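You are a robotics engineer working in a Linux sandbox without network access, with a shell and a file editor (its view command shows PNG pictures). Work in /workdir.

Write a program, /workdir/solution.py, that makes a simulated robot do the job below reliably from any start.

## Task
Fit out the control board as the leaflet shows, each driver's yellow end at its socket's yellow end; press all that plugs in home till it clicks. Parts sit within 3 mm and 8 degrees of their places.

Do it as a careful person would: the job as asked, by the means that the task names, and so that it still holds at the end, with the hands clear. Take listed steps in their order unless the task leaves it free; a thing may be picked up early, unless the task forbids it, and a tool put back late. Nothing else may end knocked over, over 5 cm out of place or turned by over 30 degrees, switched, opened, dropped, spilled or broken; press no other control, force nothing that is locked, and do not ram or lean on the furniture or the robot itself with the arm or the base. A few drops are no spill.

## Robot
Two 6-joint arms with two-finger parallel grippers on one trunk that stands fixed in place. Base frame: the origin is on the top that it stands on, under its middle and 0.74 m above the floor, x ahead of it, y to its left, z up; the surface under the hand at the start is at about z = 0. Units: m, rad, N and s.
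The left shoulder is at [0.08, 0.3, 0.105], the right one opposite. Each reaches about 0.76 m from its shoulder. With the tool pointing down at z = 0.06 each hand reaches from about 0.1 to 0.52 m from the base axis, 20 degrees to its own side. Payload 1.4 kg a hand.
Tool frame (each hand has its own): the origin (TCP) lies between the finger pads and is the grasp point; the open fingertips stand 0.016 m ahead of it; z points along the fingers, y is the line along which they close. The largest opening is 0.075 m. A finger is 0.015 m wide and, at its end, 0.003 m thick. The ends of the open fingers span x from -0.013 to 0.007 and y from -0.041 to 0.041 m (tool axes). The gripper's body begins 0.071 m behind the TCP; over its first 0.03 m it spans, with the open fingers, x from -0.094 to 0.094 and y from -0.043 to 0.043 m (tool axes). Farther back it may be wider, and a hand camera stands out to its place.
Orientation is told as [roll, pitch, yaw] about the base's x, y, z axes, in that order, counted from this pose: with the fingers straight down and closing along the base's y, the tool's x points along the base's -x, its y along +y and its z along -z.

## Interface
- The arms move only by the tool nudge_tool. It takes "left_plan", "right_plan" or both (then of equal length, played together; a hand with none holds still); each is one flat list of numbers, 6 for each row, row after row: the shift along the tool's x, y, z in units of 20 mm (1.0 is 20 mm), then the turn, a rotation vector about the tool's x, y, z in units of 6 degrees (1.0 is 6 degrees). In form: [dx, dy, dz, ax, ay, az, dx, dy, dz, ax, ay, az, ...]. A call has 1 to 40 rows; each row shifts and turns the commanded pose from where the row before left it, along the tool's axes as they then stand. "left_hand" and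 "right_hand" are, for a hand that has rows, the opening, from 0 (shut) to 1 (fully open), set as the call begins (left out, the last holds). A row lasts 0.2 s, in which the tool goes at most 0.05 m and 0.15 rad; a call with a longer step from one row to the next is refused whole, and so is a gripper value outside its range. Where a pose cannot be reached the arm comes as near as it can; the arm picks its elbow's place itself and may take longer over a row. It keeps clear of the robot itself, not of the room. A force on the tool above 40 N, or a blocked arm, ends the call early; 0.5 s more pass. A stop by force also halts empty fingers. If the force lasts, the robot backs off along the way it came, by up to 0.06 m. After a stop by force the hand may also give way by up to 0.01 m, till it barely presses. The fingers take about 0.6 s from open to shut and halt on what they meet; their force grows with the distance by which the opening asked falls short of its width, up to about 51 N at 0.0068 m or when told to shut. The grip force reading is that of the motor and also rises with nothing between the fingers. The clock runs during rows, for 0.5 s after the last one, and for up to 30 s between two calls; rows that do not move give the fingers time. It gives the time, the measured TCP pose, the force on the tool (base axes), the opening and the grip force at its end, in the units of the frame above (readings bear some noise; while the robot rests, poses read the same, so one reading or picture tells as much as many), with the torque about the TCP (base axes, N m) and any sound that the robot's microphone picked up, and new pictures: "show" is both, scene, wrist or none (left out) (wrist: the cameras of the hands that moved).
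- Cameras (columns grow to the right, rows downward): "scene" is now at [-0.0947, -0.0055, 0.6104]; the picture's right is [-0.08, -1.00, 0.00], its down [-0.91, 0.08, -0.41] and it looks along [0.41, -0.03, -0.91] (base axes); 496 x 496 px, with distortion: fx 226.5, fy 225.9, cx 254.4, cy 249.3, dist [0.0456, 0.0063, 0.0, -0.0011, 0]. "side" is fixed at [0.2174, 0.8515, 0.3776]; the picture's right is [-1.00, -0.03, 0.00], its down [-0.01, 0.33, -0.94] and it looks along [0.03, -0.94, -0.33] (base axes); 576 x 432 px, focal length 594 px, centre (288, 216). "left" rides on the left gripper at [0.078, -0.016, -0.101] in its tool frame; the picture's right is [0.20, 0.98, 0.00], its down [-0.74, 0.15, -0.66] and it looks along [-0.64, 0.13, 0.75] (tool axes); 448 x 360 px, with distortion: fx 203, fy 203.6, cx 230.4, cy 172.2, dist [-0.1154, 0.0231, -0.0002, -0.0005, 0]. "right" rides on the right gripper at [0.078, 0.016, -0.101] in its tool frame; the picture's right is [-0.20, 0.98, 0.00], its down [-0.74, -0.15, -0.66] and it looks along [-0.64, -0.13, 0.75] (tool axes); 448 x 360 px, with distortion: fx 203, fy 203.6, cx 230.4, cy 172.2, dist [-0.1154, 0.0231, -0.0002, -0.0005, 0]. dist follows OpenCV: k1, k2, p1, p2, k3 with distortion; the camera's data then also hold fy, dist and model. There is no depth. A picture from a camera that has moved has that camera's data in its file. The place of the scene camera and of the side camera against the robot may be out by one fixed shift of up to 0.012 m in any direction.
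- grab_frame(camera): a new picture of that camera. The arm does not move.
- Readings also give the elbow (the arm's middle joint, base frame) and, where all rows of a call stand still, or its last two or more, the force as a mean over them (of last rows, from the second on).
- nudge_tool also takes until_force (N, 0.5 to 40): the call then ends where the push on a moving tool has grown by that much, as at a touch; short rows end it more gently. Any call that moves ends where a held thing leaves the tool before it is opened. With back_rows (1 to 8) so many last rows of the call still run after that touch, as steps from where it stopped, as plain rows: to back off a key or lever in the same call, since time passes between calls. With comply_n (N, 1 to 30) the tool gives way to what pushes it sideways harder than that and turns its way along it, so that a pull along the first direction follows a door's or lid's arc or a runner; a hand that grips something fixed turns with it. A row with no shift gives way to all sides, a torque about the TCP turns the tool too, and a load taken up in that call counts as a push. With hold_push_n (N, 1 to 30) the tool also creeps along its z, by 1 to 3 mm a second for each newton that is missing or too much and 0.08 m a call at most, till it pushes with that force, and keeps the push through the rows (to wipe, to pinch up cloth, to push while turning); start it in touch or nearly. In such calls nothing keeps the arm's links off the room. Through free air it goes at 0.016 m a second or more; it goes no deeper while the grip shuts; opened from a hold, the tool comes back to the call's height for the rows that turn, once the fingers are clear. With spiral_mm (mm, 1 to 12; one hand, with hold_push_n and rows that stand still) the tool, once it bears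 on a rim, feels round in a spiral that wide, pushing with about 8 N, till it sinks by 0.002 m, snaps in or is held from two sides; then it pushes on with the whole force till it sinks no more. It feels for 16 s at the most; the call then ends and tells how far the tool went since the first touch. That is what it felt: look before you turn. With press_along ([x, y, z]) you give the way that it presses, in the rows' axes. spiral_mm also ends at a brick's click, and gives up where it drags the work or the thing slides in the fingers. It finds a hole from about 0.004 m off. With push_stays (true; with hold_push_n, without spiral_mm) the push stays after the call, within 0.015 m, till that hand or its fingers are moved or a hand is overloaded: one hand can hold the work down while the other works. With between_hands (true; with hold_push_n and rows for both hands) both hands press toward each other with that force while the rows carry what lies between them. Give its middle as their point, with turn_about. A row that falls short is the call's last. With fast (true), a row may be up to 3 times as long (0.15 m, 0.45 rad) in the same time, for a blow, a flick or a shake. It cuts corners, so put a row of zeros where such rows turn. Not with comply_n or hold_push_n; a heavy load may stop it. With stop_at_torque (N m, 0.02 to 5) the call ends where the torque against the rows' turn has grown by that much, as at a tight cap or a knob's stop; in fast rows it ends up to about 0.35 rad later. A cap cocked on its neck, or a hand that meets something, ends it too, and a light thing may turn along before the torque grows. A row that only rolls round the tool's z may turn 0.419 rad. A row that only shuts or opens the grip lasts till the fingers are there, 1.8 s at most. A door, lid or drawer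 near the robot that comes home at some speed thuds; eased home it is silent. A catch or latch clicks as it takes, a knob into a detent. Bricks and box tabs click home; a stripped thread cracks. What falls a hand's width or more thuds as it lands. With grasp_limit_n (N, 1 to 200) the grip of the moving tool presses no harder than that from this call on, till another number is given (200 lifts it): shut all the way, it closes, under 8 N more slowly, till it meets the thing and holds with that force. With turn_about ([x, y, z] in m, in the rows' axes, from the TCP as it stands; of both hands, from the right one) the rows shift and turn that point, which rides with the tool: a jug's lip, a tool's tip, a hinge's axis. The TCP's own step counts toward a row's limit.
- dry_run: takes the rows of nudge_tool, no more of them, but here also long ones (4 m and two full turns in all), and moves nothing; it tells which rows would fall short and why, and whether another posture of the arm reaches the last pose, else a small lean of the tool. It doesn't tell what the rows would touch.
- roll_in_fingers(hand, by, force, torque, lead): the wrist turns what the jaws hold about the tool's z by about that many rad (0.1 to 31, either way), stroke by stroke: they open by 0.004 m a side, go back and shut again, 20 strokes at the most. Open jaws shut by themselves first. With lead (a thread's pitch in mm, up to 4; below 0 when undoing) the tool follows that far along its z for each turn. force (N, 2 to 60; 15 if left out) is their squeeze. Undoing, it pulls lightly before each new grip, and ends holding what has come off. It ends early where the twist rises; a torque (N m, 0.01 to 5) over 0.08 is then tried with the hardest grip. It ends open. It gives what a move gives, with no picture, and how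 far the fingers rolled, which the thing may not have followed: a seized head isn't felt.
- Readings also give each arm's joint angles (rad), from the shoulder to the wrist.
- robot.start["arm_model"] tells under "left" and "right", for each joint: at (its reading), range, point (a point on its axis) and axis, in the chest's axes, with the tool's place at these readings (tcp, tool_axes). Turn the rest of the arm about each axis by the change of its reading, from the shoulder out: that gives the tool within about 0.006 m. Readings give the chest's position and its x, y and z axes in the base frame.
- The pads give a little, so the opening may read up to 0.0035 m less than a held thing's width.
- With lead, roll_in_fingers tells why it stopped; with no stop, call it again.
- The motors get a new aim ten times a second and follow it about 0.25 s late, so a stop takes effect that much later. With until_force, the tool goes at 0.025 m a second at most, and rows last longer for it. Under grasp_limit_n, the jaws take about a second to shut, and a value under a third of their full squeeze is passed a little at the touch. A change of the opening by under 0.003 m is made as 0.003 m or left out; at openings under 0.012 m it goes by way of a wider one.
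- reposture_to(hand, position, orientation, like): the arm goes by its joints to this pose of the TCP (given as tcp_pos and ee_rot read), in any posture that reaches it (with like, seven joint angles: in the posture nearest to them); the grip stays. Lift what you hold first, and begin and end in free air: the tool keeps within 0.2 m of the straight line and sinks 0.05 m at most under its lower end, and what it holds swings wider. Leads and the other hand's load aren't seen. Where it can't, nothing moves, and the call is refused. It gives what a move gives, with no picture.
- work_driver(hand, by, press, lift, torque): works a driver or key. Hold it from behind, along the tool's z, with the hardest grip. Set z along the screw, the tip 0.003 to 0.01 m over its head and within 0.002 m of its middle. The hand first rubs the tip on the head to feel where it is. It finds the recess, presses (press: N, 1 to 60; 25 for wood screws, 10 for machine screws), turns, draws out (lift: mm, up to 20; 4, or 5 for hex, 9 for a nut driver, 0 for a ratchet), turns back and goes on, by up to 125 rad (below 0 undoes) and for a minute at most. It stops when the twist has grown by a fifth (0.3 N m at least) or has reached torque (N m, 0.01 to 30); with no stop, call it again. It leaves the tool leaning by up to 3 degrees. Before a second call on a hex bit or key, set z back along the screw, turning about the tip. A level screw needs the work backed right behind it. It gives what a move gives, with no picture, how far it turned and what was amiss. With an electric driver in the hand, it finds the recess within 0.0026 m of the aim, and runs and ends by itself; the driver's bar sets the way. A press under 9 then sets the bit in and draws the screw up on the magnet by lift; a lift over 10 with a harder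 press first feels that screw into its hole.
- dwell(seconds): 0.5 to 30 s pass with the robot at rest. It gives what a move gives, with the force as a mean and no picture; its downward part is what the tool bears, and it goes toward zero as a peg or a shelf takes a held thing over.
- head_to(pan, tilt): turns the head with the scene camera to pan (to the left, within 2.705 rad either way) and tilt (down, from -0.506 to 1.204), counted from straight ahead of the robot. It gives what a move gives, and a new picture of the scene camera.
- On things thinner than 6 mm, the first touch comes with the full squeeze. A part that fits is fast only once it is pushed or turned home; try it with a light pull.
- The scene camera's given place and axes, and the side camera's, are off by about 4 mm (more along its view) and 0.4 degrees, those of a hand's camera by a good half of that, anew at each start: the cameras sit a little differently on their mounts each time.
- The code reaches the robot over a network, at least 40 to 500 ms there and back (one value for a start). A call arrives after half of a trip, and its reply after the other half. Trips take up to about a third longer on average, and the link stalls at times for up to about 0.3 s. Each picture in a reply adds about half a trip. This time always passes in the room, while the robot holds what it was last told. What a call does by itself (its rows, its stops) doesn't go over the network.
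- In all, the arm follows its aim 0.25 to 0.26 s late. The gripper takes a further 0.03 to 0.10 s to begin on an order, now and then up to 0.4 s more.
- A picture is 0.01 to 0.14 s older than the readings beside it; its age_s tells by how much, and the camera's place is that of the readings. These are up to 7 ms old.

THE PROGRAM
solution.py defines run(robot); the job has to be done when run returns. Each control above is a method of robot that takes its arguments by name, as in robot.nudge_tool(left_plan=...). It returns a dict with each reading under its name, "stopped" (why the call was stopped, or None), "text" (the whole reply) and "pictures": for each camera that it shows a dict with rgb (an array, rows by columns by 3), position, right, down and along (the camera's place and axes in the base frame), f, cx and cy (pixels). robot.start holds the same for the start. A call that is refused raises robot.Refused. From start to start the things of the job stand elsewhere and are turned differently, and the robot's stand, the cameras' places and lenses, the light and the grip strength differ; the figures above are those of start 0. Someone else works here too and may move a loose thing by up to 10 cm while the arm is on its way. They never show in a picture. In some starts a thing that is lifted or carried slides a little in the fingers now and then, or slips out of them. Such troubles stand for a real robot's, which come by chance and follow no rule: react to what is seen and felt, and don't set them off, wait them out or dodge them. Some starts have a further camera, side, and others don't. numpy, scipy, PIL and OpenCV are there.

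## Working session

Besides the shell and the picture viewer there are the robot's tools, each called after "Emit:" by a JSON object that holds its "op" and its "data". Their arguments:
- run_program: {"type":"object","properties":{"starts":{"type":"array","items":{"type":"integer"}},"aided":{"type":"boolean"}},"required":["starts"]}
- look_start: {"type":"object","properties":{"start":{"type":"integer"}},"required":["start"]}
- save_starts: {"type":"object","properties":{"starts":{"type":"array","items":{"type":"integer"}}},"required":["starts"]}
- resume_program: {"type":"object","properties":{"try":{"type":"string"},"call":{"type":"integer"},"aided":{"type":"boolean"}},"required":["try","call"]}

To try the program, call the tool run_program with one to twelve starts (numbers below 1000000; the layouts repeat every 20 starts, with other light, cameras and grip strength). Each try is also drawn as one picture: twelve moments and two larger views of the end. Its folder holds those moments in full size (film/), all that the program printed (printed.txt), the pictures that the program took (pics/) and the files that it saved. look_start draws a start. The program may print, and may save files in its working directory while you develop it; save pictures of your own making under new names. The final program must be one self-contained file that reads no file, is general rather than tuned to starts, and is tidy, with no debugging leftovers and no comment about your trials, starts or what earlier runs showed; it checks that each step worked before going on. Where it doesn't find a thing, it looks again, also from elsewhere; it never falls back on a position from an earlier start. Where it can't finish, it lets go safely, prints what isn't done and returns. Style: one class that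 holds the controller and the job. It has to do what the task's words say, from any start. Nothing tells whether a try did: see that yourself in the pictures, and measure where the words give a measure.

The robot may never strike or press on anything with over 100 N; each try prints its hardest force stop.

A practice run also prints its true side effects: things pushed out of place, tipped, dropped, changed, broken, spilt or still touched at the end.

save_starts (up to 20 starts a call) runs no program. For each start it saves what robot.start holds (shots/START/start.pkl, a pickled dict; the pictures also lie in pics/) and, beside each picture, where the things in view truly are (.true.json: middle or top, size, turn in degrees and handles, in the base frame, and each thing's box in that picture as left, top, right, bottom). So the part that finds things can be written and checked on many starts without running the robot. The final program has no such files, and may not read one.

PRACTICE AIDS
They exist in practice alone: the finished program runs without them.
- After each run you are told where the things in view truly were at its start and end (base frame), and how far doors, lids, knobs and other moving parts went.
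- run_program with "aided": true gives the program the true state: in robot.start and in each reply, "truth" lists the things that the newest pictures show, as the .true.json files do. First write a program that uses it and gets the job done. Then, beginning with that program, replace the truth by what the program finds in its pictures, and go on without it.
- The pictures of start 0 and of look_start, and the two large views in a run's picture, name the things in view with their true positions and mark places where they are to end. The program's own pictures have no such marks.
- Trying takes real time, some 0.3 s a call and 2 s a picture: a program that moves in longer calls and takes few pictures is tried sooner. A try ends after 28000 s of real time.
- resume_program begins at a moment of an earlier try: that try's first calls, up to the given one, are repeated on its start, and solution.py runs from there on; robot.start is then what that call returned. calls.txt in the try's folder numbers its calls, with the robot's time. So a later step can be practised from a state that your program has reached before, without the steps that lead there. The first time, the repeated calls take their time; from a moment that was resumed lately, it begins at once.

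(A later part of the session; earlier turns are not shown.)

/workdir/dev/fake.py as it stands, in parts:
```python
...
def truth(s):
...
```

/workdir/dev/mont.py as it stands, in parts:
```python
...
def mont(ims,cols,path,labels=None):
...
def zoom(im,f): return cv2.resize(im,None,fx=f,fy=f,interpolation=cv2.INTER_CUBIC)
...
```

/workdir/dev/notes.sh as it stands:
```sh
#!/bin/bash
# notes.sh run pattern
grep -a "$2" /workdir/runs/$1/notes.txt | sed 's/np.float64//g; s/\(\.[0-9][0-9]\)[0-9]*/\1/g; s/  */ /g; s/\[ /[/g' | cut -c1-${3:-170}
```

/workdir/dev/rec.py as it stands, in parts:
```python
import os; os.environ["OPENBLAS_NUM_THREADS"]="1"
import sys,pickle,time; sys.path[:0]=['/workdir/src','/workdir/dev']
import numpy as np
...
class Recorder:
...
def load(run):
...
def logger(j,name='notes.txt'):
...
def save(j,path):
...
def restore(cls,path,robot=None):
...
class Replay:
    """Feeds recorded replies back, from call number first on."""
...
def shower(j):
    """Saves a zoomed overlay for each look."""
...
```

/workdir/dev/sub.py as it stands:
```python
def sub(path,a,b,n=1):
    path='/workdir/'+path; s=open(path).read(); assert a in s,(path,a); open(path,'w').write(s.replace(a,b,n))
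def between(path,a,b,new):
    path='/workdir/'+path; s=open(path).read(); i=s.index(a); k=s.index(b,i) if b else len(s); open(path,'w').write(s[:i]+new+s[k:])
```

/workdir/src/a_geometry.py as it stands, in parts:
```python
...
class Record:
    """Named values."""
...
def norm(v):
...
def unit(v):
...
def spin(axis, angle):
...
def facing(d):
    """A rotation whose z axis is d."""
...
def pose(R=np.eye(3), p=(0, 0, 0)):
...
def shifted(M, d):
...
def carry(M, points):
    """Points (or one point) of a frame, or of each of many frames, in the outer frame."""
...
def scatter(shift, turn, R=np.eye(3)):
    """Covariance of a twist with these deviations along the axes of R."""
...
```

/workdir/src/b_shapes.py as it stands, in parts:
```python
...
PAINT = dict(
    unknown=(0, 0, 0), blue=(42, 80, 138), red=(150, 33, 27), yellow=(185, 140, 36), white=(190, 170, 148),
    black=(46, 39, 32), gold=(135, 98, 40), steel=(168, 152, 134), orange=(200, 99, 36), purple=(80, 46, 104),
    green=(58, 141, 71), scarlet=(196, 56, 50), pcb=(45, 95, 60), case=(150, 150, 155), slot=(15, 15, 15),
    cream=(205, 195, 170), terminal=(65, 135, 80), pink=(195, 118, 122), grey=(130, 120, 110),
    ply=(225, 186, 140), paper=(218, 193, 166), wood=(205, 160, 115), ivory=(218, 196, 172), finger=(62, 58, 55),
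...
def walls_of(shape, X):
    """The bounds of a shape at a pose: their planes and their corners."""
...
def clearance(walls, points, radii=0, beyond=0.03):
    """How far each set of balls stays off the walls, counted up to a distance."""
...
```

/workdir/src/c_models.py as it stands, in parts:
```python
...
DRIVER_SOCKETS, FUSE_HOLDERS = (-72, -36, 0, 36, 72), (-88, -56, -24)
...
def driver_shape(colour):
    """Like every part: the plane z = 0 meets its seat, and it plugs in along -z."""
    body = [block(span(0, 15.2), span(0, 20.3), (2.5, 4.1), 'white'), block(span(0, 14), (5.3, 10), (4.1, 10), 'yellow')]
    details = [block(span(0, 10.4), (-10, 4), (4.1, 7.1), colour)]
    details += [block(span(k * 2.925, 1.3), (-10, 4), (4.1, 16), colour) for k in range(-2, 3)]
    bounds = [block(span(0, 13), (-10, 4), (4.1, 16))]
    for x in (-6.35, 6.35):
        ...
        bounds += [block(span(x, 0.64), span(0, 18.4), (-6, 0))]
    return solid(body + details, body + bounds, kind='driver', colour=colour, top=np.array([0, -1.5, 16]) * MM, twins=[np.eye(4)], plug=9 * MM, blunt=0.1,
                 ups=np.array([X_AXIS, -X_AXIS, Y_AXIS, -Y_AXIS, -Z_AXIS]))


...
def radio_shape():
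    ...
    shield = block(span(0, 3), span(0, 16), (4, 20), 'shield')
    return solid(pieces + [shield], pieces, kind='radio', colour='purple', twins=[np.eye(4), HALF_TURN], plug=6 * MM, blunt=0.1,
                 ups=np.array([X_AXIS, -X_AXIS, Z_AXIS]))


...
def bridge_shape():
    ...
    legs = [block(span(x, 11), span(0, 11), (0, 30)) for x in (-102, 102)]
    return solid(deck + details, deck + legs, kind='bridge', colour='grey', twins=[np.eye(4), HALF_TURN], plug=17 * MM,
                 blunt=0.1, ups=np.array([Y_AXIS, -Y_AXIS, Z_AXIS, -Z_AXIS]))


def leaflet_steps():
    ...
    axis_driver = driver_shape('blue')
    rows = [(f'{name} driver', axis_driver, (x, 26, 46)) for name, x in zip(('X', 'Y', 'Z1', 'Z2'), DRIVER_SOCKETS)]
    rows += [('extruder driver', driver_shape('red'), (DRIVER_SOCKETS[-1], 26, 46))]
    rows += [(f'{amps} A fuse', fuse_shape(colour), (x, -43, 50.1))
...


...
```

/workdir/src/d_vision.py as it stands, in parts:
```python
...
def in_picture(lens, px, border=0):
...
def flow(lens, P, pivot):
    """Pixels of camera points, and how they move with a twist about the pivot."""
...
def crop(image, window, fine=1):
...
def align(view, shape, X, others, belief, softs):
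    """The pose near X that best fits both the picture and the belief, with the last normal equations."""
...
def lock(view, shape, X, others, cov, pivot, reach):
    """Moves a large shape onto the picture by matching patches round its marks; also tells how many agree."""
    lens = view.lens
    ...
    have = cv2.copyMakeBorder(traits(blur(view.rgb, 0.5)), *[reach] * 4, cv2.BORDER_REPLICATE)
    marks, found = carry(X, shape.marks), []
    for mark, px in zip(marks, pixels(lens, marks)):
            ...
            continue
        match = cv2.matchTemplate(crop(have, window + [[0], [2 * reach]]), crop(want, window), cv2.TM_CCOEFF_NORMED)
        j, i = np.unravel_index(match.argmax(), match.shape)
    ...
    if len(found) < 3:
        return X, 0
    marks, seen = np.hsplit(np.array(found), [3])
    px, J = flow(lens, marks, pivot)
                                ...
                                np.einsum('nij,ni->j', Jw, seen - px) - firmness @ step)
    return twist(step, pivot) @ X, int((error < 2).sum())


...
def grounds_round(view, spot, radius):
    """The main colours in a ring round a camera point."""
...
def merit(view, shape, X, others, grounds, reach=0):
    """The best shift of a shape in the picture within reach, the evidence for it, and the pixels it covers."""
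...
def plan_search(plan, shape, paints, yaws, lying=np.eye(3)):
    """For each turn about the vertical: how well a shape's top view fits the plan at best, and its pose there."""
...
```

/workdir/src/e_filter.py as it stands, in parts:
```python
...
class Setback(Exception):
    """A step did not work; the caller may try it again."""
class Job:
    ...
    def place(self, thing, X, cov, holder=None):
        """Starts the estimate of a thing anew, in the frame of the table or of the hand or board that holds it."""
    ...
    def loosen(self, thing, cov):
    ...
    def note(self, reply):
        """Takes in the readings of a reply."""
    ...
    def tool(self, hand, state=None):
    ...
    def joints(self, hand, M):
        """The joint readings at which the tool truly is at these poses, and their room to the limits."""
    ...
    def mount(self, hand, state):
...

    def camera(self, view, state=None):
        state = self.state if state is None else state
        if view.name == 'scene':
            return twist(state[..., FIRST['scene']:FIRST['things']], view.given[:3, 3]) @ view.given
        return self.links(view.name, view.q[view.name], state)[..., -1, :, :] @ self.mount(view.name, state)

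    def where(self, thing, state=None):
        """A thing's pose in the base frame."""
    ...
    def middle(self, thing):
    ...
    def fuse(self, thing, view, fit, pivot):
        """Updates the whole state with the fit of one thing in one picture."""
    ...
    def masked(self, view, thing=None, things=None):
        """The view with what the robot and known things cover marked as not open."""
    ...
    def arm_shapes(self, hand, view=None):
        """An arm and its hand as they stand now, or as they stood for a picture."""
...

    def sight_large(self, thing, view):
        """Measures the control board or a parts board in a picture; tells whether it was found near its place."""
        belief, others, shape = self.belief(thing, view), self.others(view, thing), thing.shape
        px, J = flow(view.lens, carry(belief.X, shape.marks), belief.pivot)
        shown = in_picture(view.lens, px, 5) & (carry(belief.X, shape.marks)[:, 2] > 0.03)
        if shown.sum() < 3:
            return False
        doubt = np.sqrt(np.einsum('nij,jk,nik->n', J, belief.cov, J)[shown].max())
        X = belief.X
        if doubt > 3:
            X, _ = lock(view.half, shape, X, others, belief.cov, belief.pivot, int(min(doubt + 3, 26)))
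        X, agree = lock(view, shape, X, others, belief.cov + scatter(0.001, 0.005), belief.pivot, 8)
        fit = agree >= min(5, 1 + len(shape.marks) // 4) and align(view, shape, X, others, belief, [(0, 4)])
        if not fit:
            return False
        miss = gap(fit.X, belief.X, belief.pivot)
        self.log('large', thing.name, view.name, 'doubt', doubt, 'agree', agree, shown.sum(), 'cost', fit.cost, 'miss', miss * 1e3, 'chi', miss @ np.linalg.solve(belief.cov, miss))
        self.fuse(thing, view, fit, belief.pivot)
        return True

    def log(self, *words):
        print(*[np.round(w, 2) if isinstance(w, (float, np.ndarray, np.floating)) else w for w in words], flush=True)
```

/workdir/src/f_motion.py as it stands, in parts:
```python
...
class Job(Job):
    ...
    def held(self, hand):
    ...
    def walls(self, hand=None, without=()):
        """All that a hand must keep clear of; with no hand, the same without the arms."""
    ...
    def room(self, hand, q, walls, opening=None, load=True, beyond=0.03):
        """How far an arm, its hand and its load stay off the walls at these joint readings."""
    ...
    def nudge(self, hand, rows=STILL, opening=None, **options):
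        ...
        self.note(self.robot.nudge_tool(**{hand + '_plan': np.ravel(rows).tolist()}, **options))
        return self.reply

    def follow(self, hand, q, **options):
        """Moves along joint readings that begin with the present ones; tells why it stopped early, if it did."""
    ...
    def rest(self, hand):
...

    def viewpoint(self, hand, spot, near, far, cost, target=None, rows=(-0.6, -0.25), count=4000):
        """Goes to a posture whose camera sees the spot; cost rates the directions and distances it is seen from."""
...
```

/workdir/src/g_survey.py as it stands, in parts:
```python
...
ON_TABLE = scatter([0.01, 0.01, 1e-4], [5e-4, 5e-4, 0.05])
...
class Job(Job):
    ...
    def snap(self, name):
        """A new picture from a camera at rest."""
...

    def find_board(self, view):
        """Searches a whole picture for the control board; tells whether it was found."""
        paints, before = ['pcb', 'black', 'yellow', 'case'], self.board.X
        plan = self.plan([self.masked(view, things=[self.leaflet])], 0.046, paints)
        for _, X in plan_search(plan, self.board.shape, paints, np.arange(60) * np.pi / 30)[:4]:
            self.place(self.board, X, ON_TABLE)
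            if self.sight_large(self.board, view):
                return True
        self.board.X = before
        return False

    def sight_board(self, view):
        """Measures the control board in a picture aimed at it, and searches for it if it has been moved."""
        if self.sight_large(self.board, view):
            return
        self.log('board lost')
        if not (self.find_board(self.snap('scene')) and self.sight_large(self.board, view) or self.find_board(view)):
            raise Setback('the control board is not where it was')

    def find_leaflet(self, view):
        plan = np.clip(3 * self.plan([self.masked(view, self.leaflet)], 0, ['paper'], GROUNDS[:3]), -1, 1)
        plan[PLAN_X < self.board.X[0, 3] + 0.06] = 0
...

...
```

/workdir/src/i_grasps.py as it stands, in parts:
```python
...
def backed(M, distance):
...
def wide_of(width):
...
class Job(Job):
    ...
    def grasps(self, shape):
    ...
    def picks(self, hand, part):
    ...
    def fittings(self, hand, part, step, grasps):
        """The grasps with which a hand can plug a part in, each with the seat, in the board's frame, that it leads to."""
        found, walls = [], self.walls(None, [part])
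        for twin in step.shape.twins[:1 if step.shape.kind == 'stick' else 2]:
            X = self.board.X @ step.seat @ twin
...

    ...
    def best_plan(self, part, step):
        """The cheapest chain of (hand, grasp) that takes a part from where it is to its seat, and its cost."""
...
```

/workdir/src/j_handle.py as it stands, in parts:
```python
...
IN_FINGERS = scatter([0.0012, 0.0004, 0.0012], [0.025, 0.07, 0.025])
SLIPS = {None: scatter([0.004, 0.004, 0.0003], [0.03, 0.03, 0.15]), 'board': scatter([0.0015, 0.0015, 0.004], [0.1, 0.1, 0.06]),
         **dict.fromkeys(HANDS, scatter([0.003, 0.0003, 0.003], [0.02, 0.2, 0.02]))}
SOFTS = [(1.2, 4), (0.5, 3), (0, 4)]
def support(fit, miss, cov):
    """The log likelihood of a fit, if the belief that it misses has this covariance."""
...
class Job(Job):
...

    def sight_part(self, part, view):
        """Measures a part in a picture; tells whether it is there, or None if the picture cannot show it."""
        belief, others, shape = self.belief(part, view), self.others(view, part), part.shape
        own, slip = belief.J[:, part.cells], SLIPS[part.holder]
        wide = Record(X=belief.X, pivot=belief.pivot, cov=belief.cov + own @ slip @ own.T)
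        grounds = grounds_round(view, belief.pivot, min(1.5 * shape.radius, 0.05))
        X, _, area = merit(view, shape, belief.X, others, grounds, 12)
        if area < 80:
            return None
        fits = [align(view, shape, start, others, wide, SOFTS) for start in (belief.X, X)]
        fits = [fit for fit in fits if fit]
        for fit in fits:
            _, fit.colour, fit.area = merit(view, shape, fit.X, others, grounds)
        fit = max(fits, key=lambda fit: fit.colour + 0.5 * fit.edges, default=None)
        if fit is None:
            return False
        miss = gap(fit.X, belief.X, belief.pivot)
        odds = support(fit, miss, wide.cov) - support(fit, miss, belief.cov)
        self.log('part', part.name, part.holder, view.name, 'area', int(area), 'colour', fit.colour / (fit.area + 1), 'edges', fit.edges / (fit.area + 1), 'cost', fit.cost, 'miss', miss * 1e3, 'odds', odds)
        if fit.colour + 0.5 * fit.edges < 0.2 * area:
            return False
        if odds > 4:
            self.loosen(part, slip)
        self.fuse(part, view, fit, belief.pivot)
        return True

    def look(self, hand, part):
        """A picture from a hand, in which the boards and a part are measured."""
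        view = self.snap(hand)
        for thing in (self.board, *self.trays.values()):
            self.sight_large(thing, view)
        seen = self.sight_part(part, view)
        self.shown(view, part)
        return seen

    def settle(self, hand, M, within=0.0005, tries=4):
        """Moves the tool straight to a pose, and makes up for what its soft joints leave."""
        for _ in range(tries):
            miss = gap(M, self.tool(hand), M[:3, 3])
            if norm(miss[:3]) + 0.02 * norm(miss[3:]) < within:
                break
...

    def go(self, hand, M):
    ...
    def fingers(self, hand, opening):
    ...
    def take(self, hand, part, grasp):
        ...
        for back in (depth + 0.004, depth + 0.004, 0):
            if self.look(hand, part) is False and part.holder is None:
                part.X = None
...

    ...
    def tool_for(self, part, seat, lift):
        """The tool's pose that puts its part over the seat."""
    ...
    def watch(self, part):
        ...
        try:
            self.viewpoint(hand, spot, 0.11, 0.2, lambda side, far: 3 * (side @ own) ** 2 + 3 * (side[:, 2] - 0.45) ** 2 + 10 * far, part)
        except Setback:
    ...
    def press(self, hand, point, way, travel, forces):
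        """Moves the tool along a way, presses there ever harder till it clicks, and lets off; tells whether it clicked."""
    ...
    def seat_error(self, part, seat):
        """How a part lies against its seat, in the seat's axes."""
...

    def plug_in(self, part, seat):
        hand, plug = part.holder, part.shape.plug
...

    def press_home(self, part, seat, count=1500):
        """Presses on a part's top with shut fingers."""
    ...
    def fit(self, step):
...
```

View /workdir/start0/pics/000_scene.png

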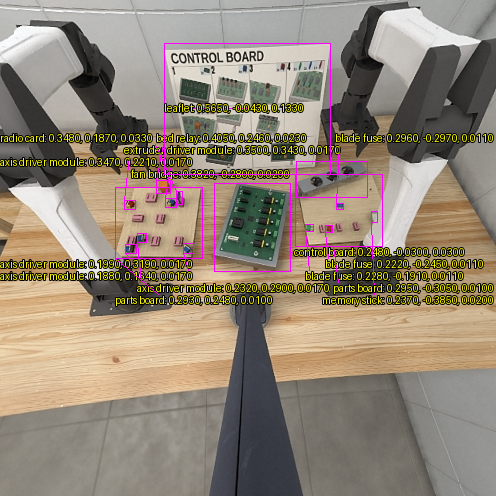

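```bash
cd /workdir; cat > dev/t34.py <<'E'
from fake import *
for s in range(20):
    T=truth(s); b=[t for t in T if t['name']=='control board'][0]
    X=pose(spin(Z_AXIS,np.radians(b['yaw'])),[*b['centre'][:2],.003]); port=carry(X,np.array([.09,-.085,.018])); d=X[:3,1]
    o=''
    for t in T:
        if t['name'][:4] in('memo','fan '): o+=' | %s %s yaw %d tilt %d'%(t['name'][:4],np.round(t['centre'],3),t['yaw'],t['tilt'])
    print(s,'board',np.round(b['centre'][:2],3),int(b['yaw']),'port',np.round(port[:2],3),'push',np.round(d[:2],2),o)
E
python3 dev/t34.py
```

```text
0 board [ 0.25 -0.03] 163 port [0.19 0.08] push [-0.29 -0.96]  | fan  [ 0.38 -0.28  0.03] yaw -72 tilt 0 | memo [ 0.24 -0.39  0.02] yaw -90 tilt 90
1 board [ 0.37 -0.05] 10 port [ 0.47 -0.12] push [-0.17  0.98]  | fan  [ 0.52 -0.37  0.03] yaw -51 tilt 3 | memo [ 0.34 -0.38  0.02] yaw -89 tilt 90
2 board [0.39 0.03] 77 port [0.49 0.1 ] push [-0.97  0.22]  | fan  [ 0.45 -0.37  0.03] yaw -102 tilt 3 | memo [ 0.28 -0.35  0.02] yaw -106 tilt 90
3 board [0.41 0.14] -90 port [0.33 0.04] push [1. 0.]  | fan  [ 0.49 -0.2   0.03] yaw -50 tilt 3 | memo [ 0.34 -0.23  0.02] yaw -90 tilt 90
4 board [0.24 0.02] -7 port [ 0.32 -0.08] push [0.12 0.99]  | fan  [ 0.36 -0.26  0.03] yaw -89 tilt 0 | memo [ 0.25 -0.34  0.02] yaw -89 tilt 90
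5 board [0.3  0.04] 109 port [0.35 0.15] push [-0.95 -0.33]  | fan  [ 0.45 -0.35  0.02] yaw 78 tilt 0 | memo [ 0.29 -0.34  0.02] yaw -88 tilt 90
6 board [0.3  0.11] -18 port [0.36 0.  ] push [0.31 0.95]  | fan  [ 0.41 -0.21  0.03] yaw -84 tilt 3 | memo [ 0.24 -0.28  0.02] yaw -90 tilt 90
7 board [ 0.36 -0.  ] -177 port [0.27 0.08] push [ 0.05 -1.  ]  | fan  [ 0.5  -0.27  0.03] yaw 75 tilt 3 | memo [ 0.34 -0.38  0.02] yaw -89 tilt 90
8 board [0.34 0.04] -25 port [ 0.39 -0.08] push [0.42 0.91]  | fan  [ 0.42 -0.29  0.03] yaw 87 tilt 3 | memo [ 0.33 -0.33  0.02] yaw -87 tilt 90
9 board [0.39 0.16] 89 port [0.47 0.25] push [-1.    0.02]  | fan  [ 0.46 -0.21  0.02] yaw 72 tilt 46 | memo [ 0.29 -0.23  0.02] yaw -88 tilt 90
10 board [ 0.36 -0.01] -90 port [ 0.28 -0.1 ] push [1. 0.]  | fan  [ 0.37 -0.18  0.03] yaw 179 tilt 3 | memo [ 0.29 -0.39  0.02] yaw -90 tilt 90
11 board [ 0.39 -0.08] -179 port [0.29 0.01] push [ 0.02 -1.  ]  | fan  [ 0.48 -0.45  0.03] yaw 89 tilt 3 | memo [ 0.34 -0.47  0.02] yaw -95 tilt 90
12 board [ 0.34 -0.08] 89 port [0.42 0.01] push [-1.    0.02]  | fan  [ 0.43 -0.41  0.03] yaw 110 tilt 0 | memo [ 0.3  -0.44  0.02] yaw -96 tilt 90
13 board [0.4  0.12] -166 port [0.29 0.18] push [ 0.24 -0.97]  | fan  [ 0.52 -0.23  0.03] yaw -85 tilt 0 | memo [ 0.35 -0.3   0.02] yaw -86 tilt 90
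14 board [0.31 0.01] -5 port [ 0.39 -0.09] push [0.09 1.  ]  | fan  [ 0.42 -0.3   0.03] yaw -101 tilt 3 | memo [ 0.29 -0.34  0.02] yaw -90 tilt 90
15 board [0.41 0.04] -90 port [ 0.33 -0.06] push [1. 0.]  | fan  [ 0.5  -0.34  0.03] yaw -20 tilt 3 | memo [ 0.34 -0.34  0.02] yaw -88 tilt 90
16 board [0.3 0.1] -84 port [0.23 0.01] push [0.99 0.1 ]  | fan  [ 0.42 -0.3   0.03] yaw -44 tilt 3 | memo [ 0.24 -0.3   0.02] yaw -91 tilt 90
17 board [ 0.32 -0.01] -90 port [ 0.23 -0.1 ] push [1. 0.]  | fan  [ 0.37 -0.4   0.03] yaw -121 tilt 3 | memo [ 0.23 -0.41  0.02] yaw -96 tilt 90
18 board [0.43 0.09] -176 port [0.33 0.17] push [ 0.07 -1.  ]  | fan  [ 0.52 -0.21  0.03] yaw -24 tilt 3 | memo [ 0.34 -0.28  0.02] yaw -90 tilt 90
19 board [ 0.28 -0.07] -36 port [ 0.3  -0.19] push [0.59 0.81]  | fan  [ 0.39 -0.43  0.03] yaw -57 tilt 3 | memo [ 0.24 -0.43  0.02] yaw -90 tilt 90
```

```bash
cd /workdir; python3 -c "
import json
d=json.load(open('shots/0/pics/000_scene.true.json'))
print({k:v for k,v in d.items() if k!='things'})
for t in d['things']: print(t)
"; ls v | head -80
```

```text
{'time_s': 0.0}
{'name': 'control board', 'centre': [0.248, -0.03, 0.03], 'size': [0.25, 0.17, 0.06], 'yaw': 163.0, 'tilt': 0, 'foot_top_z': [0.0, 0.06], 'box': [214, 183, 290, 271]}
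{'name': 'fan bridge', 'centre': [0.382, -0.28, 0.029], 'size': [0.22, 0.046, 0.04], 'yaw': -72.0, 'tilt': 0, 'foot_top_z': [0.009, 0.049], 'box': [296, 161, 367, 197]}
{'name': 'axis driver module', 'centre': [0.199, 0.319, 0.017], 'size': [0.015, 0.02, 0.022], 'yaw': 88.0, 'tilt': 93, 'foot_top_z': [0.008, 0.025], 'box': [125, 244, 136, 253]}
{'name': 'axis driver module', 'centre': [0.347, 0.221, 0.017], 'size': [0.015, 0.02, 0.022], 'yaw': -110.0, 'tilt': 93, 'foot_top_z': [0.008, 0.025], 'box': [165, 198, 176, 207]}
{'name': 'axis driver module', 'centre': [0.188, 0.164, 0.017], 'size': [0.015, 0.02, 0.022], 'yaw': 136.0, 'tilt': 93, 'foot_top_z': [0.008, 0.025], 'box': [183, 243, 193, 253]}
{'name': 'axis driver module', 'centre': [0.232, 0.29, 0.017], 'size': [0.015, 0.02, 0.022], 'yaw': 90.0, 'tilt': 93, 'foot_top_z': [0.008, 0.025], 'box': [137, 233, 146, 242]}
{'name': 'extruder driver module', 'centre': [0.35, 0.343, 0.017], 'size': [0.015, 0.02, 0.022], 'yaw': -101.0, 'tilt': 93, 'foot_top_z': [0.008, 0.025], 'box': [124, 200, 135, 209]}
{'name': 'blade fuse', 'centre': [0.222, -0.245, 0.011], 'size': [0.005, 0.019, 0.02], 'yaw': 73.0, 'tilt': 87, 'foot_top_z': [0.008, 0.015], 'box': [325, 225, 332, 232]}
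{'name': 'blade fuse', 'centre': [0.296, -0.297, 0.011], 'size': [0.005, 0.019, 0.02], 'yaw': 169.0, 'tilt': 87, 'foot_top_z': [0.008, 0.015], 'box': [336, 203, 343, 209]}
{'name': 'blade fuse', 'centre': [0.228, -0.191, 0.011], 'size': [0.005, 0.019, 0.02], 'yaw': -109.0, 'tilt': 87, 'foot_top_z': [0.008, 0.015], 'box': [305, 224, 313, 231]}
{'name': 'bed relay', 'centre': [0.405, 0.246, 0.023], 'size': [0.028, 0.028, 0.034], 'yaw': 2.0, 'tilt': 90, 'foot_top_z': [0.009, 0.037], 'box': [156, 180, 170, 193]}
{'name': 'radio card', 'centre': [0.348, 0.187, 0.033], 'size': [0.006, 0.025, 0.038], 'yaw': -95.0, 'tilt': 0, 'foot_top_z': [0.014, 0.052], 'box': [176, 191, 182, 204]}
{'name': 'memory stick', 'centre': [0.237, -0.385, 0.02], 'size': [0.018, 0.009, 0.052], 'yaw': -90.0, 'tilt': 90, 'foot_top_z': [0.015, 0.024], 'box': [371, 211, 377, 222]}
{'name': 'parts board', 'centre': [0.295, -0.305, 0.01], 'size': [0.25, 0.24, 0.02], 'yaw': -90.0, 'tilt': 0, 'foot_top_z': [0.0, 0.02], 'box': [295, 174, 382, 246]}
{'name': 'parts board', 'centre': [0.293, 0.248, 0.01], 'size': [0.21, 0.24, 0.02], 'yaw': -95.0, 'tilt': 0, 'foot_top_z': [0.0, 0.02], 'box': [115, 187, 202, 258]}
{'name': 'leaflet', 'centre': [0.565, -0.043, 0.133], 'size': [0.42, 0.193, 0.265], 'yaw': -91.0, 'tilt': 0, 'foot_top_z': [0.0, 0.265], 'box': [164, 43, 330, 174]}
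a.png
all.png
b.png
s0.png
s0side.png
```

```bash
cd /workdir; cat > dev/t32.py <<'E'
from rec import *
from j_handle import *
cv2.setNumThreads(1)
j=restore(Job,'runs/017_start0/job_425.pkl',Replay('017_start0',425)); j.log=lambda *a:None
def watch(part):
    self=j; hand, spot = OTHER[part.holder], self.middle(part); count=4000; rows=(-.6,-.25)
    side, distance = unit(self.rng.normal(size=(count, 3))), self.rng.uniform(.11, .2, count)
    ray = np.c_[self.rng.uniform(-0.5, 0.5, count), self.rng.uniform(*rows, count), np.ones(count)]
    R = facing(-side) @ spin(Z_AXIS, self.rng.uniform(-np.pi, np.pi, count)) @ np.swapaxes(facing(ray), 1, 2)
    q, reach = self.joints(hand, pose(R, spot + side * distance[:, None]) @ inv(self.mount(hand, self.state)))
    some=np.flatnonzero(reach>.08); print(hand,spot,self.tool(part.holder),self.q)
    shapes=[('table',TABLE, np.eye(4)), ('stand',STAND, np.eye(4))]+[('arm%d'%k,*s) for k,s in enumerate(self.arm_shapes(OTHER[hand]))]+[(t.name,t.shape,self.where(t)) for t in self.things if t.X is not None]
    for n,s,X in shapes:
        a=self.room(hand,q[some],walls_of(s,X)); print(n,(a>.02).sum(),len(some))
    raise SystemExit
j.watch=watch
j.fit(j.steps[9])
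E
python3 dev/t32.py
```

```text
right [0.19 0.03 0.08] [[ 0.29  0.96  0.    0.19]
 [ 0.96 -0.29  0.01  0.04]
 [ 0.01  0.   -1.    0.09]
 [ 0.    0.    0.    1.  ]] {'left': array([-1.21,  0.24,  1.46,  1.45, -0.  ,  0.71]), 'right': array([-0.35, -0.59,  1.74,  1.3 , -0.  , -0.  ])}
table 468 546
stand 240 546
arm0 546 546
arm1 542 546
arm2 299 546
arm3 113 546
arm4 0 546
control board 309 546
leaflet 546 546
parts board 546 546
parts board 538 546
driver 459 546
driver 546 546
driver 546 546
driver 546 546
driver 546 546
fuse 500 546
fuse 546 546
relay 398 546
radio 356 546
stick 546 546
bridge 528 546
```

```bash
cd /workdir; cat > dev/t32.py <<'E'
from rec import *
from j_handle import *
cv2.setNumThreads(1)
j=restore(Job,'runs/017_start0/job_425.pkl',Replay('017_start0',425)); j.log=lambda *a:None
def watch(part):
    self=j; hand, spot = OTHER[part.holder], self.middle(part); count=20000; rows=(-.75,-.2)
    side, distance = unit(self.rng.normal(size=(count, 3))), self.rng.uniform(.11, .3, count)
    ray = np.c_[self.rng.uniform(-0.8, 0.8, count), self.rng.uniform(*rows, count), np.ones(count)]
    R = facing(-side) @ spin(Z_AXIS, self.rng.uniform(-np.pi, np.pi, count)) @ np.swapaxes(facing(ray), 1, 2)
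    q, reach = self.joints(hand, pose(R, spot + side * distance[:, None]) @ inv(self.mount(hand, self.state)))
    some=np.flatnonzero(reach>.08)
    t=time.process_time(); a=self.room(hand,q[some],self.walls(hand)); print(time.process_time()-t)
    sight = spot + side[some, None] * np.linspace(0.18 * distance[some], distance[some], 20).T[..., None]
    b=clearance(self.walls(hand,[part]),sight); ok=some[(a>.02)&(b>.002)]; print(len(some),len(ok))
    for k in ok[np.argsort(distance[ok])][:25]: print(round(distance[k],3),side[k],ray[k])
    raise SystemExit
j.watch=watch
j.fit(j.steps[9])
E
python3 dev/t32.py
```

```text
0.8400989930000002
2095 4
0.245 [-0.18 -0.87  0.46] [-0.27 -0.69  1.  ]
0.281 [-0.22 -0.78  0.58] [-0.76 -0.7   1.  ]
0.29 [-0.42 -0.77  0.49] [ 0.32 -0.74  1.  ]
0.295 [ 0.17 -0.93  0.33] [ 0.12 -0.7   1.  ]
```

```bash
cd /workdir; ls runs/017_start0 runs/017_start2 runs/012_start0; tail -3 runs/017_start0/calls.txt | cut -c1-200; dev/notes.sh 017_start0 "" 190 | tail -32
```

```text
runs/012_start0:
calls.txt
film
film.png
job_112.pkl
log.pkl
notes.txt
pics
printed.txt
solution.py

runs/017_start0:
calls.txt
film
film.png
job_231.pkl
job_339.pkl
job_425.pkl
job_469.pkl
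job_97.pkl
log.pkl
look
notes.txt
pics
printed.txt
solution.py

runs/017_start2:
calls.txt
film
film.png
job_202.pkl
job_317.pkl
job_391.pkl
job_440.pkl
job_449.pkl
job_80.pkl
log.pkl
look
notes.txt
pics
printed.txt
solution.py
490 751.7 s nudge_tool
491 752.5 s nudge_tool
492 752.8 s grab_frame
703 453 large control board left doubt 1.97 agree 10 37 cost 0.76 miss [-0.15 0.2 -0.77 -0.88 -0.02 -0.61] chi 2.08
703 453 part radio left left area 437 colour 0.49 edges -0.01 cost 0.48 miss [0.07 0.45 0.11 -22.26 2.76 -2.99] odds -6.5
703 453 SEAT [0.68 -0.79 9.54 -7.79 -2.9 0.01]
709 459 settle left 5 [0.34 0.75 -0.09 1.55 2.54 6.05]
710 460 press 6 [-0.37 1.45 3.6 ] [0.29 -1.43 -1.17 -3.97 3.62 2.04] 
712 462 large control board left doubt 1.88 agree 9 36 cost 0.74 miss [0.99 0.5 -0.65 -2.64 2.79 -0.63] chi 2.2
712 462 part radio left left area 426 colour 0.45 edges -0.03 cost 0.41 miss [0.03 -0.57 0.3 27.79 0.84 2.29] odds -6.01
712 462 SEAT [0.46 -1.55 1.78 0.47 -0.85 -4.15]
715 463 press 10 [-0.48 0.68 8.42] [-1.21 -0.68 -2.77 -0.41 7.59 0.1 ] 
716 464 press 14 [-0.61 -0.57 12.33] [-1.01 -0.57 -6.16 2.82 10.66 0.14] snap 
718 466 large control board left doubt 1.5 agree 9 36 cost 0.78 miss [0.49 0.1 -0.41 -1.13 1.25 -0.65] chi 1.09
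718 466 part radio left left area 416 colour 0.51 edges -0.0 cost 0.43 miss [0.01 0.03 0.61 -2.01 -1.6 -0.43] odds -6.8
718 466 SEAT [0.49 -1.88 -3.37 1.53 7.86 -4.25]
720 468 settle left 0 [-0.51 -1.63 2.82 -1.17 0.08 -0.57]
721 469 large control board left doubt 1.66 agree 12 37 cost 0.78 miss [-0.16 0.25 -0.09 -1.1 -0.55 0.54] chi 0.48
721 469 part radio board left area 358 colour 0.61 edges 0.17 cost 0.53 miss [-0.55 -0.94 0.98 24.68 -19.18 8.55] odds -3.22
721 469 SEAT [0.39 -2.15 -4.43 6.62 12.25 -20.63]
721 469 PLAN fan bridge 0.57 ['right'] [(0.57)]
731 473 large parts board right doubt 3.07 agree 3 6 cost 0.6 miss [-1.23 -0.18 -0.14 0.3 -1.61 -3.26] chi 0.93
731 473 part bridge None right area 11487 colour 0.67 edges -0.13 cost 0.88 miss [-0.46 -2.22 -3.96 -14.42 24.02 12.66] odds -1.72
735 477 settle right 3 [-0.77 -0.8 0.31 0.98 1.08 -2.24]
736 478 part bridge None right area 15740 colour 0.82 edges -0.13 cost 0.78 miss [0.05 0.25 -0.32 6.99 7.36 12.66] odds -8.73
739 481 settle right 3 [0.02 -0.05 0.31 -4.06 2.39 1.39]
740 482 part bridge None right area 15750 colour 0.9 edges -0.15 cost 0.76 miss [-0.15 0.29 0.61 3.57 3.1 12.54] odds -9.05
744 486 settle right 3 [0.7 1.2 0.32 -0.21 -1.49 0.09]
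746 487 shut right 45.4 46.0 51.1
747 488 settle right 0 [1.94 0.39 5.79 1.38 -17.26 -0.85]
748 489 part bridge right right area 22637 colour -0.33 edges -0.31 cost 0.84 miss [0.19 -0.06 0.15 1.98 3.9 -1.77] odds -3.64
748 489 PLAN fan bridge 0.46 ['right'] [(0.45)]
752 491 board lost
752 492 large control board scene doubt 5.79 agree 10 37 cost 1.16 miss [-3.25 1.74 -0.93 -0.54 -6.23 -12.62] chi 0.24
752 492 SETBACK the control board is not where it was
```

```bash
cd /workdir; ls runs/017_start0/pics | tail -6; python3 -c "
import sys; sys.path[:0]=['dev']
from rec import *; from mont import *
L=load('017_start0'); ims=[L[k][2]['pictures']['right']['rgb'] for k in (473,482,489,491)]
mont([zoom(i,1.5) for i in ims],2,'v/a.png')"
```

```text
537_right.json
537_right.png
539_right.json
539_right.png
540_scene.json
540_scene.png
```

View /workdir/v/a.png

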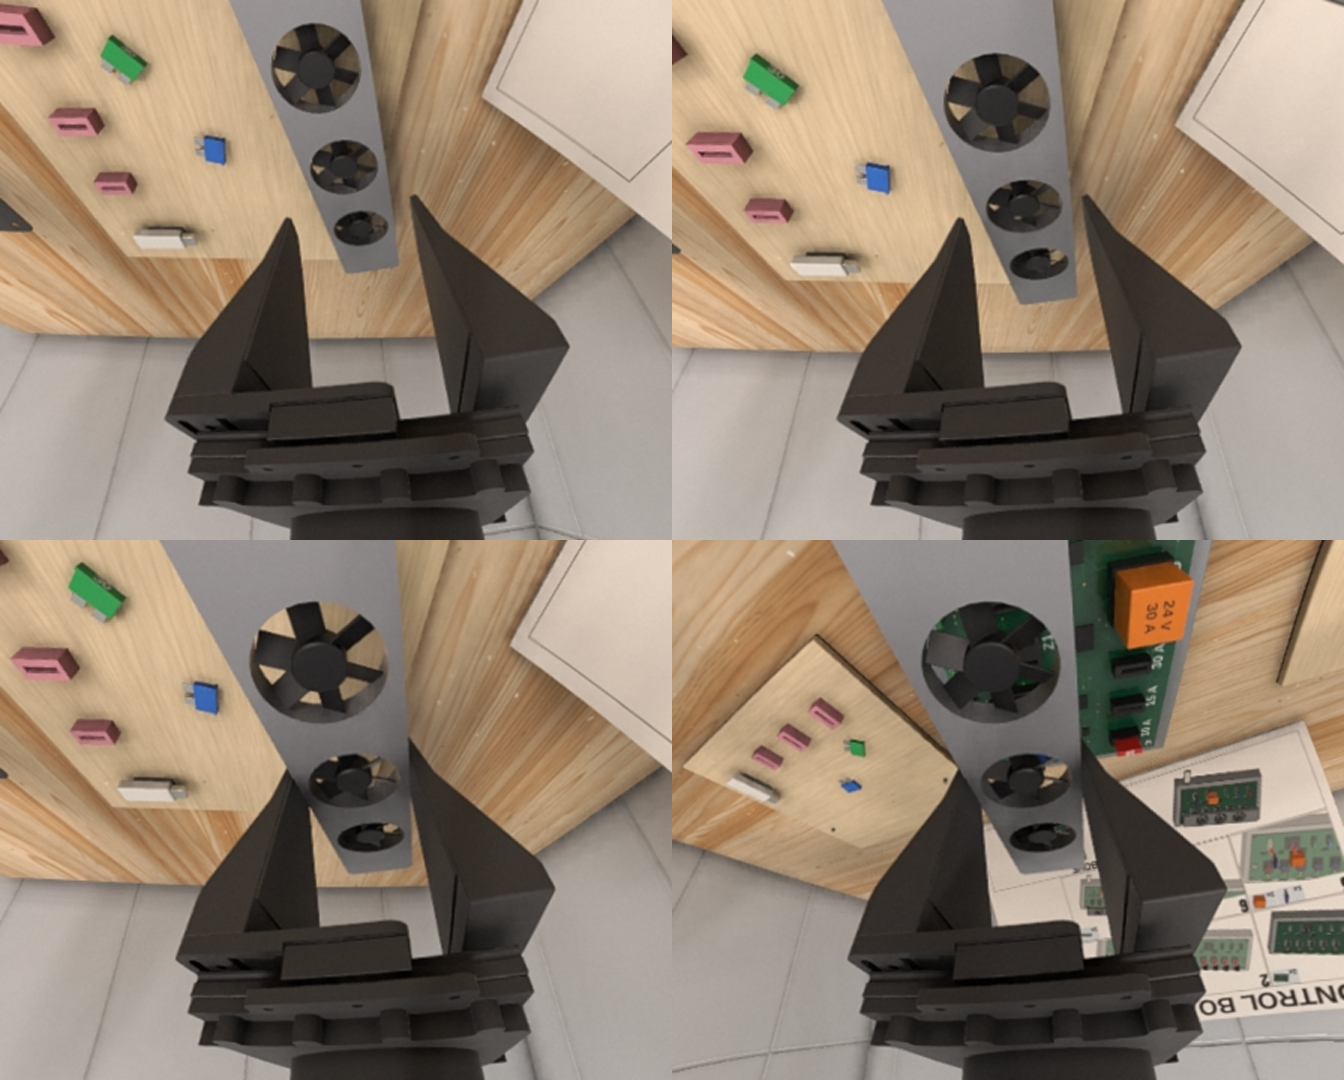

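```bash
cd /workdir; cat > /tmp/e1.py <<'E'
import sys; sys.path[:0]=['/workdir/dev']
from sub import *
sub('src/c_models.py',"(x, 26, 46)","(x, 26, 49)"); sub('src/c_models.py',"(DRIVER_SOCKETS[-1], 26, 46)","(DRIVER_SOCKETS[-1], 26, 49)")
sub('src/c_models.py',"plug=9 * MM, blunt=0.1,\n                 ups=np.array([X_AXIS, -X_AXIS, Y_AXIS","plug=6 * MM, blunt=0.1,\n                 ups=np.array([X_AXIS, -X_AXIS, Y_AXIS")
sub('src/c_models.py',"plug=17 * MM","plug=16.4 * MM")
sub('src/d_vision.py','''also tells how many agree."""''','''also tells how many of how many agree."""''')
sub('src/d_vision.py',"marks, found = carry(X, shape.marks), []","marks, found, tried = carry(X, shape.marks), [], 0")
sub('src/d_vision.py',"        match = cv2.matchTemplate(crop(have","        tried += 1\n        match = cv2.matchTemplate(crop(have")
sub('src/d_vision.py',"        return X, 0\n","        return X, 0, tried\n")
sub('src/d_vision.py',"int((error < 2).sum())","int((error < 2).sum()), tried")
between('src/e_filter.py',"    def sight_large","    def log",'''    def sight_large(self, thing, view):
        """Measures the control board or a parts board in a picture; tells whether it is there, or None if little shows."""
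        belief, others, shape = self.belief(thing, view), self.others(view, thing), thing.shape
        px, J = flow(view.lens, carry(belief.X, shape.marks), belief.pivot)
        shown = in_picture(view.lens, px, 5) & (carry(belief.X, shape.marks)[:, 2] > 0.03)
        if shown.sum() < 3:
            return None
        doubt = np.sqrt(np.einsum('nij,jk,nik->n', J, belief.cov, J)[shown].max())
        X = belief.X
        if doubt > 3:
            X = lock(view.half, shape, X, others, belief.cov, belief.pivot, int(min(doubt + 3, 26)))[0]
        X, agree, tried = lock(view, shape, X, others, belief.cov + scatter(0.001, 0.005), belief.pivot, 8)
        enough = min(5, 1 + len(shape.marks) // 4, 3 if doubt < 4 and 2 * agree >= tried else 5)
        fit = agree >= enough and align(view, shape, X, others, belief, [(0, 4)])
        if not fit:
            if thing is self.board: self.log('large-no', thing.name, view.name, 'doubt', doubt, 'agree', agree, tried)
            return False if tried > 8 else None
        miss = gap(fit.X, belief.X, belief.pivot)
        self.log('large', thing.name, view.name, 'doubt', doubt, 'agree', agree, tried, 'cost', fit.cost, 'miss', miss * 1e3, 'chi', miss @ np.linalg.solve(belief.cov, miss))
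        self.fuse(thing, view, fit, belief.pivot)
        return True

''')
sub('src/e_filter.py','''        if view.name == 'scene':
''','''        if view is self.board:
            return self.where(self.board, state)
        if view.name == 'scene':
''')
sub('src/e_filter.py','''    def camera(self, view, state=None):
''','''    def camera(self, view, state=None):
        """The frame in which a measurement is made: that of a picture's camera, or the control board's for a touch."""
''')
between('src/g_survey.py',"    def sight_board","    def find_leaflet",'''    def sight_board(self, view):
        """Measures the control board in a picture; if it has been moved, it is searched for and the step is given up."""
        seen = self.sight_large(self.board, view)
        if seen is False:
            scene = self.snap('scene')
            if not self.sight_large(self.board, scene) and (self.find_board(scene) or self.find_board(view)):
                raise Setback('the control board has been moved')
        return seen

''')
between('src/g_survey.py',"    def find_board","    def sight_board",'''    def find_board(self, view):
        """Searches a whole picture for the control board; tells whether it was found."""
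        paints, before = ['pcb', 'black', 'yellow', 'case'], (self.board.X, self.cov.copy())
        plan = self.plan([self.masked(view, things=[self.leaflet])], 0.046, paints)
        for _, X in plan_search(plan, self.board.shape, paints, np.arange(60) * np.pi / 30)[:4]:
            self.place(self.board, X, ON_TABLE)
            if self.sight_large(self.board, view):
                return True
        self.board.X, self.cov = before
        return False

''')
sub('src/f_motion.py',"target=None, rows=(-0.6, -0.25), count=4000)","target=None, top=-0.6, count=4000)")
sub('src/f_motion.py',"self.rng.uniform(*rows, count)","self.rng.uniform(top, -0.25, count)")
sub('src/f_motion.py','''        return self.reply

''','''        for part in filter(None, map(self.held, HANDS)):
            if self.opening[part.holder] < 0.0003:
                part.X = part.holder = None
                raise Setback(f'the {part.name} has slipped out of the fingers')
        return self.reply

''')
between('src/j_handle.py',"    def sight_part","    def settle",'''    def sight_part(self, part, view):
        """Measures a part in a picture; tells whether it is there, or None if the picture cannot show it."""
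        belief, others, shape = self.belief(part, view), self.others(view, part), part.shape
        own, slip = belief.J[:, part.cells], SLIPS[part.holder]
        wide = Record(X=belief.X, pivot=belief.pivot, cov=belief.cov + own @ slip @ own.T)
        grounds = [*BEDS, PAINT['pcb']] if shape.kind == 'bridge' else grounds_round(view, belief.pivot, 1.5 * shape.radius)
        X, _, area = merit(view, shape, belief.X, others, grounds, 12)
        if area < 80:
            return None
        fits = [align(view, shape, start, others, wide, SOFTS) for start in (belief.X, X)]
        fits = [fit for fit in fits if fit]
        for fit in fits:
            _, fit.colour, fit.area = merit(view, shape, fit.X, others, grounds)
        fit = max(fits, key=lambda fit: fit.colour + 0.5 * fit.edges, default=None)
        if fit is None:
            return False
        # A part's outline tells little of its distance and of how it leans toward the camera.
        doubt = scatter([1e-4, 1e-4, norm(belief.pivot) * MM / shape.radius], np.array([0.8, 0.8, 0.15]) * MM / shape.radius,
                        facing(belief.pivot))
        fit.pull, fit.info = (np.linalg.solve(np.eye(6) + fit.info @ doubt, term) for term in (fit.pull, fit.info))
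        miss = gap(fit.X, belief.X, belief.pivot)
        odds = support(fit, miss, wide.cov) - support(fit, miss, belief.cov)
        self.log('part', part.name, part.holder, view.name, 'area', int(area), 'colour', fit.colour / (fit.area + 1), 'edges', fit.edges / (fit.area + 1), 'cost', fit.cost, 'miss', miss * 1e3, 'odds', odds)
        if fit.colour + 0.5 * fit.edges < 0.2 * area:
            return False
        if odds > 4:
            self.loosen(part, slip)
        self.fuse(part, view, fit, belief.pivot)
        return True

    def look(self, hand, part):
        """Measures the boards and a part in a picture from a hand; tells what was seen of the control board and the part."""
        view = self.snap(hand)
        board = self.sight_board(view)
        for tray in self.trays.values():
            self.sight_large(tray, view)
        seen = Record(board=board, part=self.sight_part(part, view))
        self.shown(view, part)
        return seen

''')
sub('src/j_handle.py',"self.look(hand, part) is False and","self.look(hand, part).part is False and")
sub('src/j_handle.py',"self.viewpoint(hand, spot, 0.11, 0.2, lambda side, far: 3 * (side @ own) ** 2 + 3 * (side[:, 2] - 0.45) ** 2 + 10 * far, part)",
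"self.viewpoint(hand, spot, 0.11, 0.3, lambda side, far: 3 * (side @ own) ** 2 + 3 * (side[:, 2] - 0.45) ** 2 + 10 * far,\n                           part, -0.72, 12000)")
between('src/j_handle.py',"    def plug_in","    def press_home",'''    def bear(self, part, seat):
        """Takes in that a part stands on the rim of its socket."""
        X, axis = seat @ pose(p=part.shape.plug * Z_AXIS), np.r_[seat[:3, 2], 0, 0, 0]
        self.loosen(part, IN_FINGERS / 2)
        self.fuse(part, self.board, Record(X=X, info=np.outer(axis, axis) / 0.0005 ** 2, pull=np.zeros(6)), X[:3, 3])

    def push(self, part, travel, forces):
        X = self.where(part)
        return self.press(part.holder, X[:3, 3], -X[:3, 2], travel, forces)

    def enter(self, part, seat):
        """Sets a held part lightly on its socket, again if it lands askew; tells whether it clicked."""
        plug = part.shape.plug
        for _ in range(4):
            self.settle(part.holder, self.tool_for(part, seat, plug + 0.0015), 0.0005, 6)
            clicked, error = self.push(part, 0.0045, [6]), self.seat_error(part, seat)
            self.log('PECK', error * 1e3)
            if clicked or error[2] < plug - 0.003 or norm(error[:2]) < 0.0008:
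                break
        return clicked

    def plug_in(self, part, seat):
        hand, plug, eyes = part.holder, part.shape.plug, [part.holder]
        self.rest(OTHER[hand])
        self.go(hand, shifted(self.tool_for(part, seat, plug + 0.004), 0.035 * Z_AXIS))
        self.look(hand, part)
        self.settle(hand, self.tool_for(part, seat, plug + 0.004), 0.001)

        def depth():
            for eye in eyes:
                self.look(eye, part)
            self.log('SEAT', self.seat_error(part, seat) * 1e3)
            return plug - self.seat_error(part, seat)[2]

        eyes += [OTHER[hand]] * self.watch(part)
        sunk = depth()
        for attempt in range(5):
            clicked = sunk < 0.003 and self.enter(part, seat)
            depth()
            clicked = clicked or self.push(part, 0, [10, 14, 18, 22] if part.shape.kind != 'bridge' else [8, 12])
            sunk = depth()
            if clicked or sunk > plug - 0.0015:
                break
            if sunk < 0.003:
                self.bear(part, seat)
        self.fingers(hand, wide_of(part.grasp.width))
        self.place(part, inv(self.board.X) @ self.where(part), scatter(0.001, 0.04), 'board')
        self.settle(hand, backed(self.tool(hand), 0.035), tries=1)
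        depth()
        self.rest(OTHER[hand])

''')
E
python3 /tmp/e1.py; cat > dev/t35.py <<'E'
from rec import *
from j_handle import *
j=restore(Job,'runs/017_start0/job_469.pkl'); step=j.steps[10]; part=j.parts[10]; g=j.grasps(part.shape)
print(part.X, [len(j.picks(h,part).cost) for h in HANDS],[len(j.fittings(h,part,step,g).cost) for h in HANDS], j.board.X@step.seat)
P=j.best_plan(part,step); print(P.cost,P.hands)
for x in P.grasps: print(x.G,x.cost,x.width)
E
python3 dev/t35.py; cat runs/017_start0/printed.txt
```

```text
[[-0.   -0.   -1.    0.25]
 [-1.    0.06  0.   -0.39]
 [ 0.06  1.   -0.    0.02]
 [ 0.    0.    0.    1.  ]] [0, 60] [77, 46] [[-0.96  0.    0.29  0.19]
 [ 0.29 -0.    0.96  0.08]
 [ 0.    1.   -0.    0.02]
 [ 0.    0.    0.    1.  ]]
3.5660190421685374 ['right', 'left', 'right']
[[ 0.   -1.    0.    0.  ]
 [-0.    0.   -1.    0.01]
 [ 1.    0.   -0.    0.03]
 [ 0.    0.    0.    1.  ]] 0.21909397710767248 0.018000000000000002
[[-0.97  0.   -0.26  0.  ]
 [ 0.   -1.    0.    0.  ]
 [-0.26  0.    0.97 -0.01]
 [ 0.    0.    0.    1.  ]] 0.2 0.009000000000000001
[[ 0.    1.    0.    0.  ]
 [-0.26  0.   -0.97  0.01]
 [-0.97  0.    0.26  0.02]
 [ 0.    0.    0.    1.  ]] 1.089423501648365 0.018000000000000002
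missing ['fuse'] cpu 63
X driver True
10 A fuse True
relay True
radio card True
fan bridge False
```

```bash
cd /workdir; python3 - <<'E'
import sys; sys.path[:0]=['/workdir/dev']
from sub import *
sub('src/i_grasps.py',"for twin in step.shape.twins[:1 if step.shape.kind == 'stick' else 2]:","for twin in step.shape.twins:")
E
cat > solution.py <<'E'
import sys; sys.path[:0]=['/workdir/dev']
from rec import *
from j_handle import *
def run(robot):
    cv2.setNumThreads(1); robot=Recorder(robot); j=restore(Job,'/workdir/runs/017_start0/job_469.pkl',robot); logger(j); shower(j); j.note(robot.start)
    for k in (10,11):
        save(j,f'job_{robot.n}.pkl'); step=j.steps[k]
        ok=j.fit(step); print(step.name,ok)
        if not ok and any(j.held(h) for h in HANDS): break
E
python3 dev/t35.py | tail -12
```

```text
 [ 0.29 -0.    0.96  0.08]
 [ 0.    1.   -0.    0.02]
 [ 0.    0.    0.    1.  ]]
2.2523331597686984 ['right', 'left']
[[ 0.   -1.    0.    0.  ]
 [-0.    0.   -1.    0.01]
 [ 1.    0.   -0.    0.01]
 [ 0.    0.    0.    1.  ]] 0.22993650789917602 0.018000000000000002
[[ 0.   -1.    0.    0.  ]
 [-0.26  0.    0.97 -0.01]
 [-0.97  0.   -0.26  0.03]
 [ 0.    0.    0.    1.  ]] 1.0223966518695224 0.018000000000000002
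```

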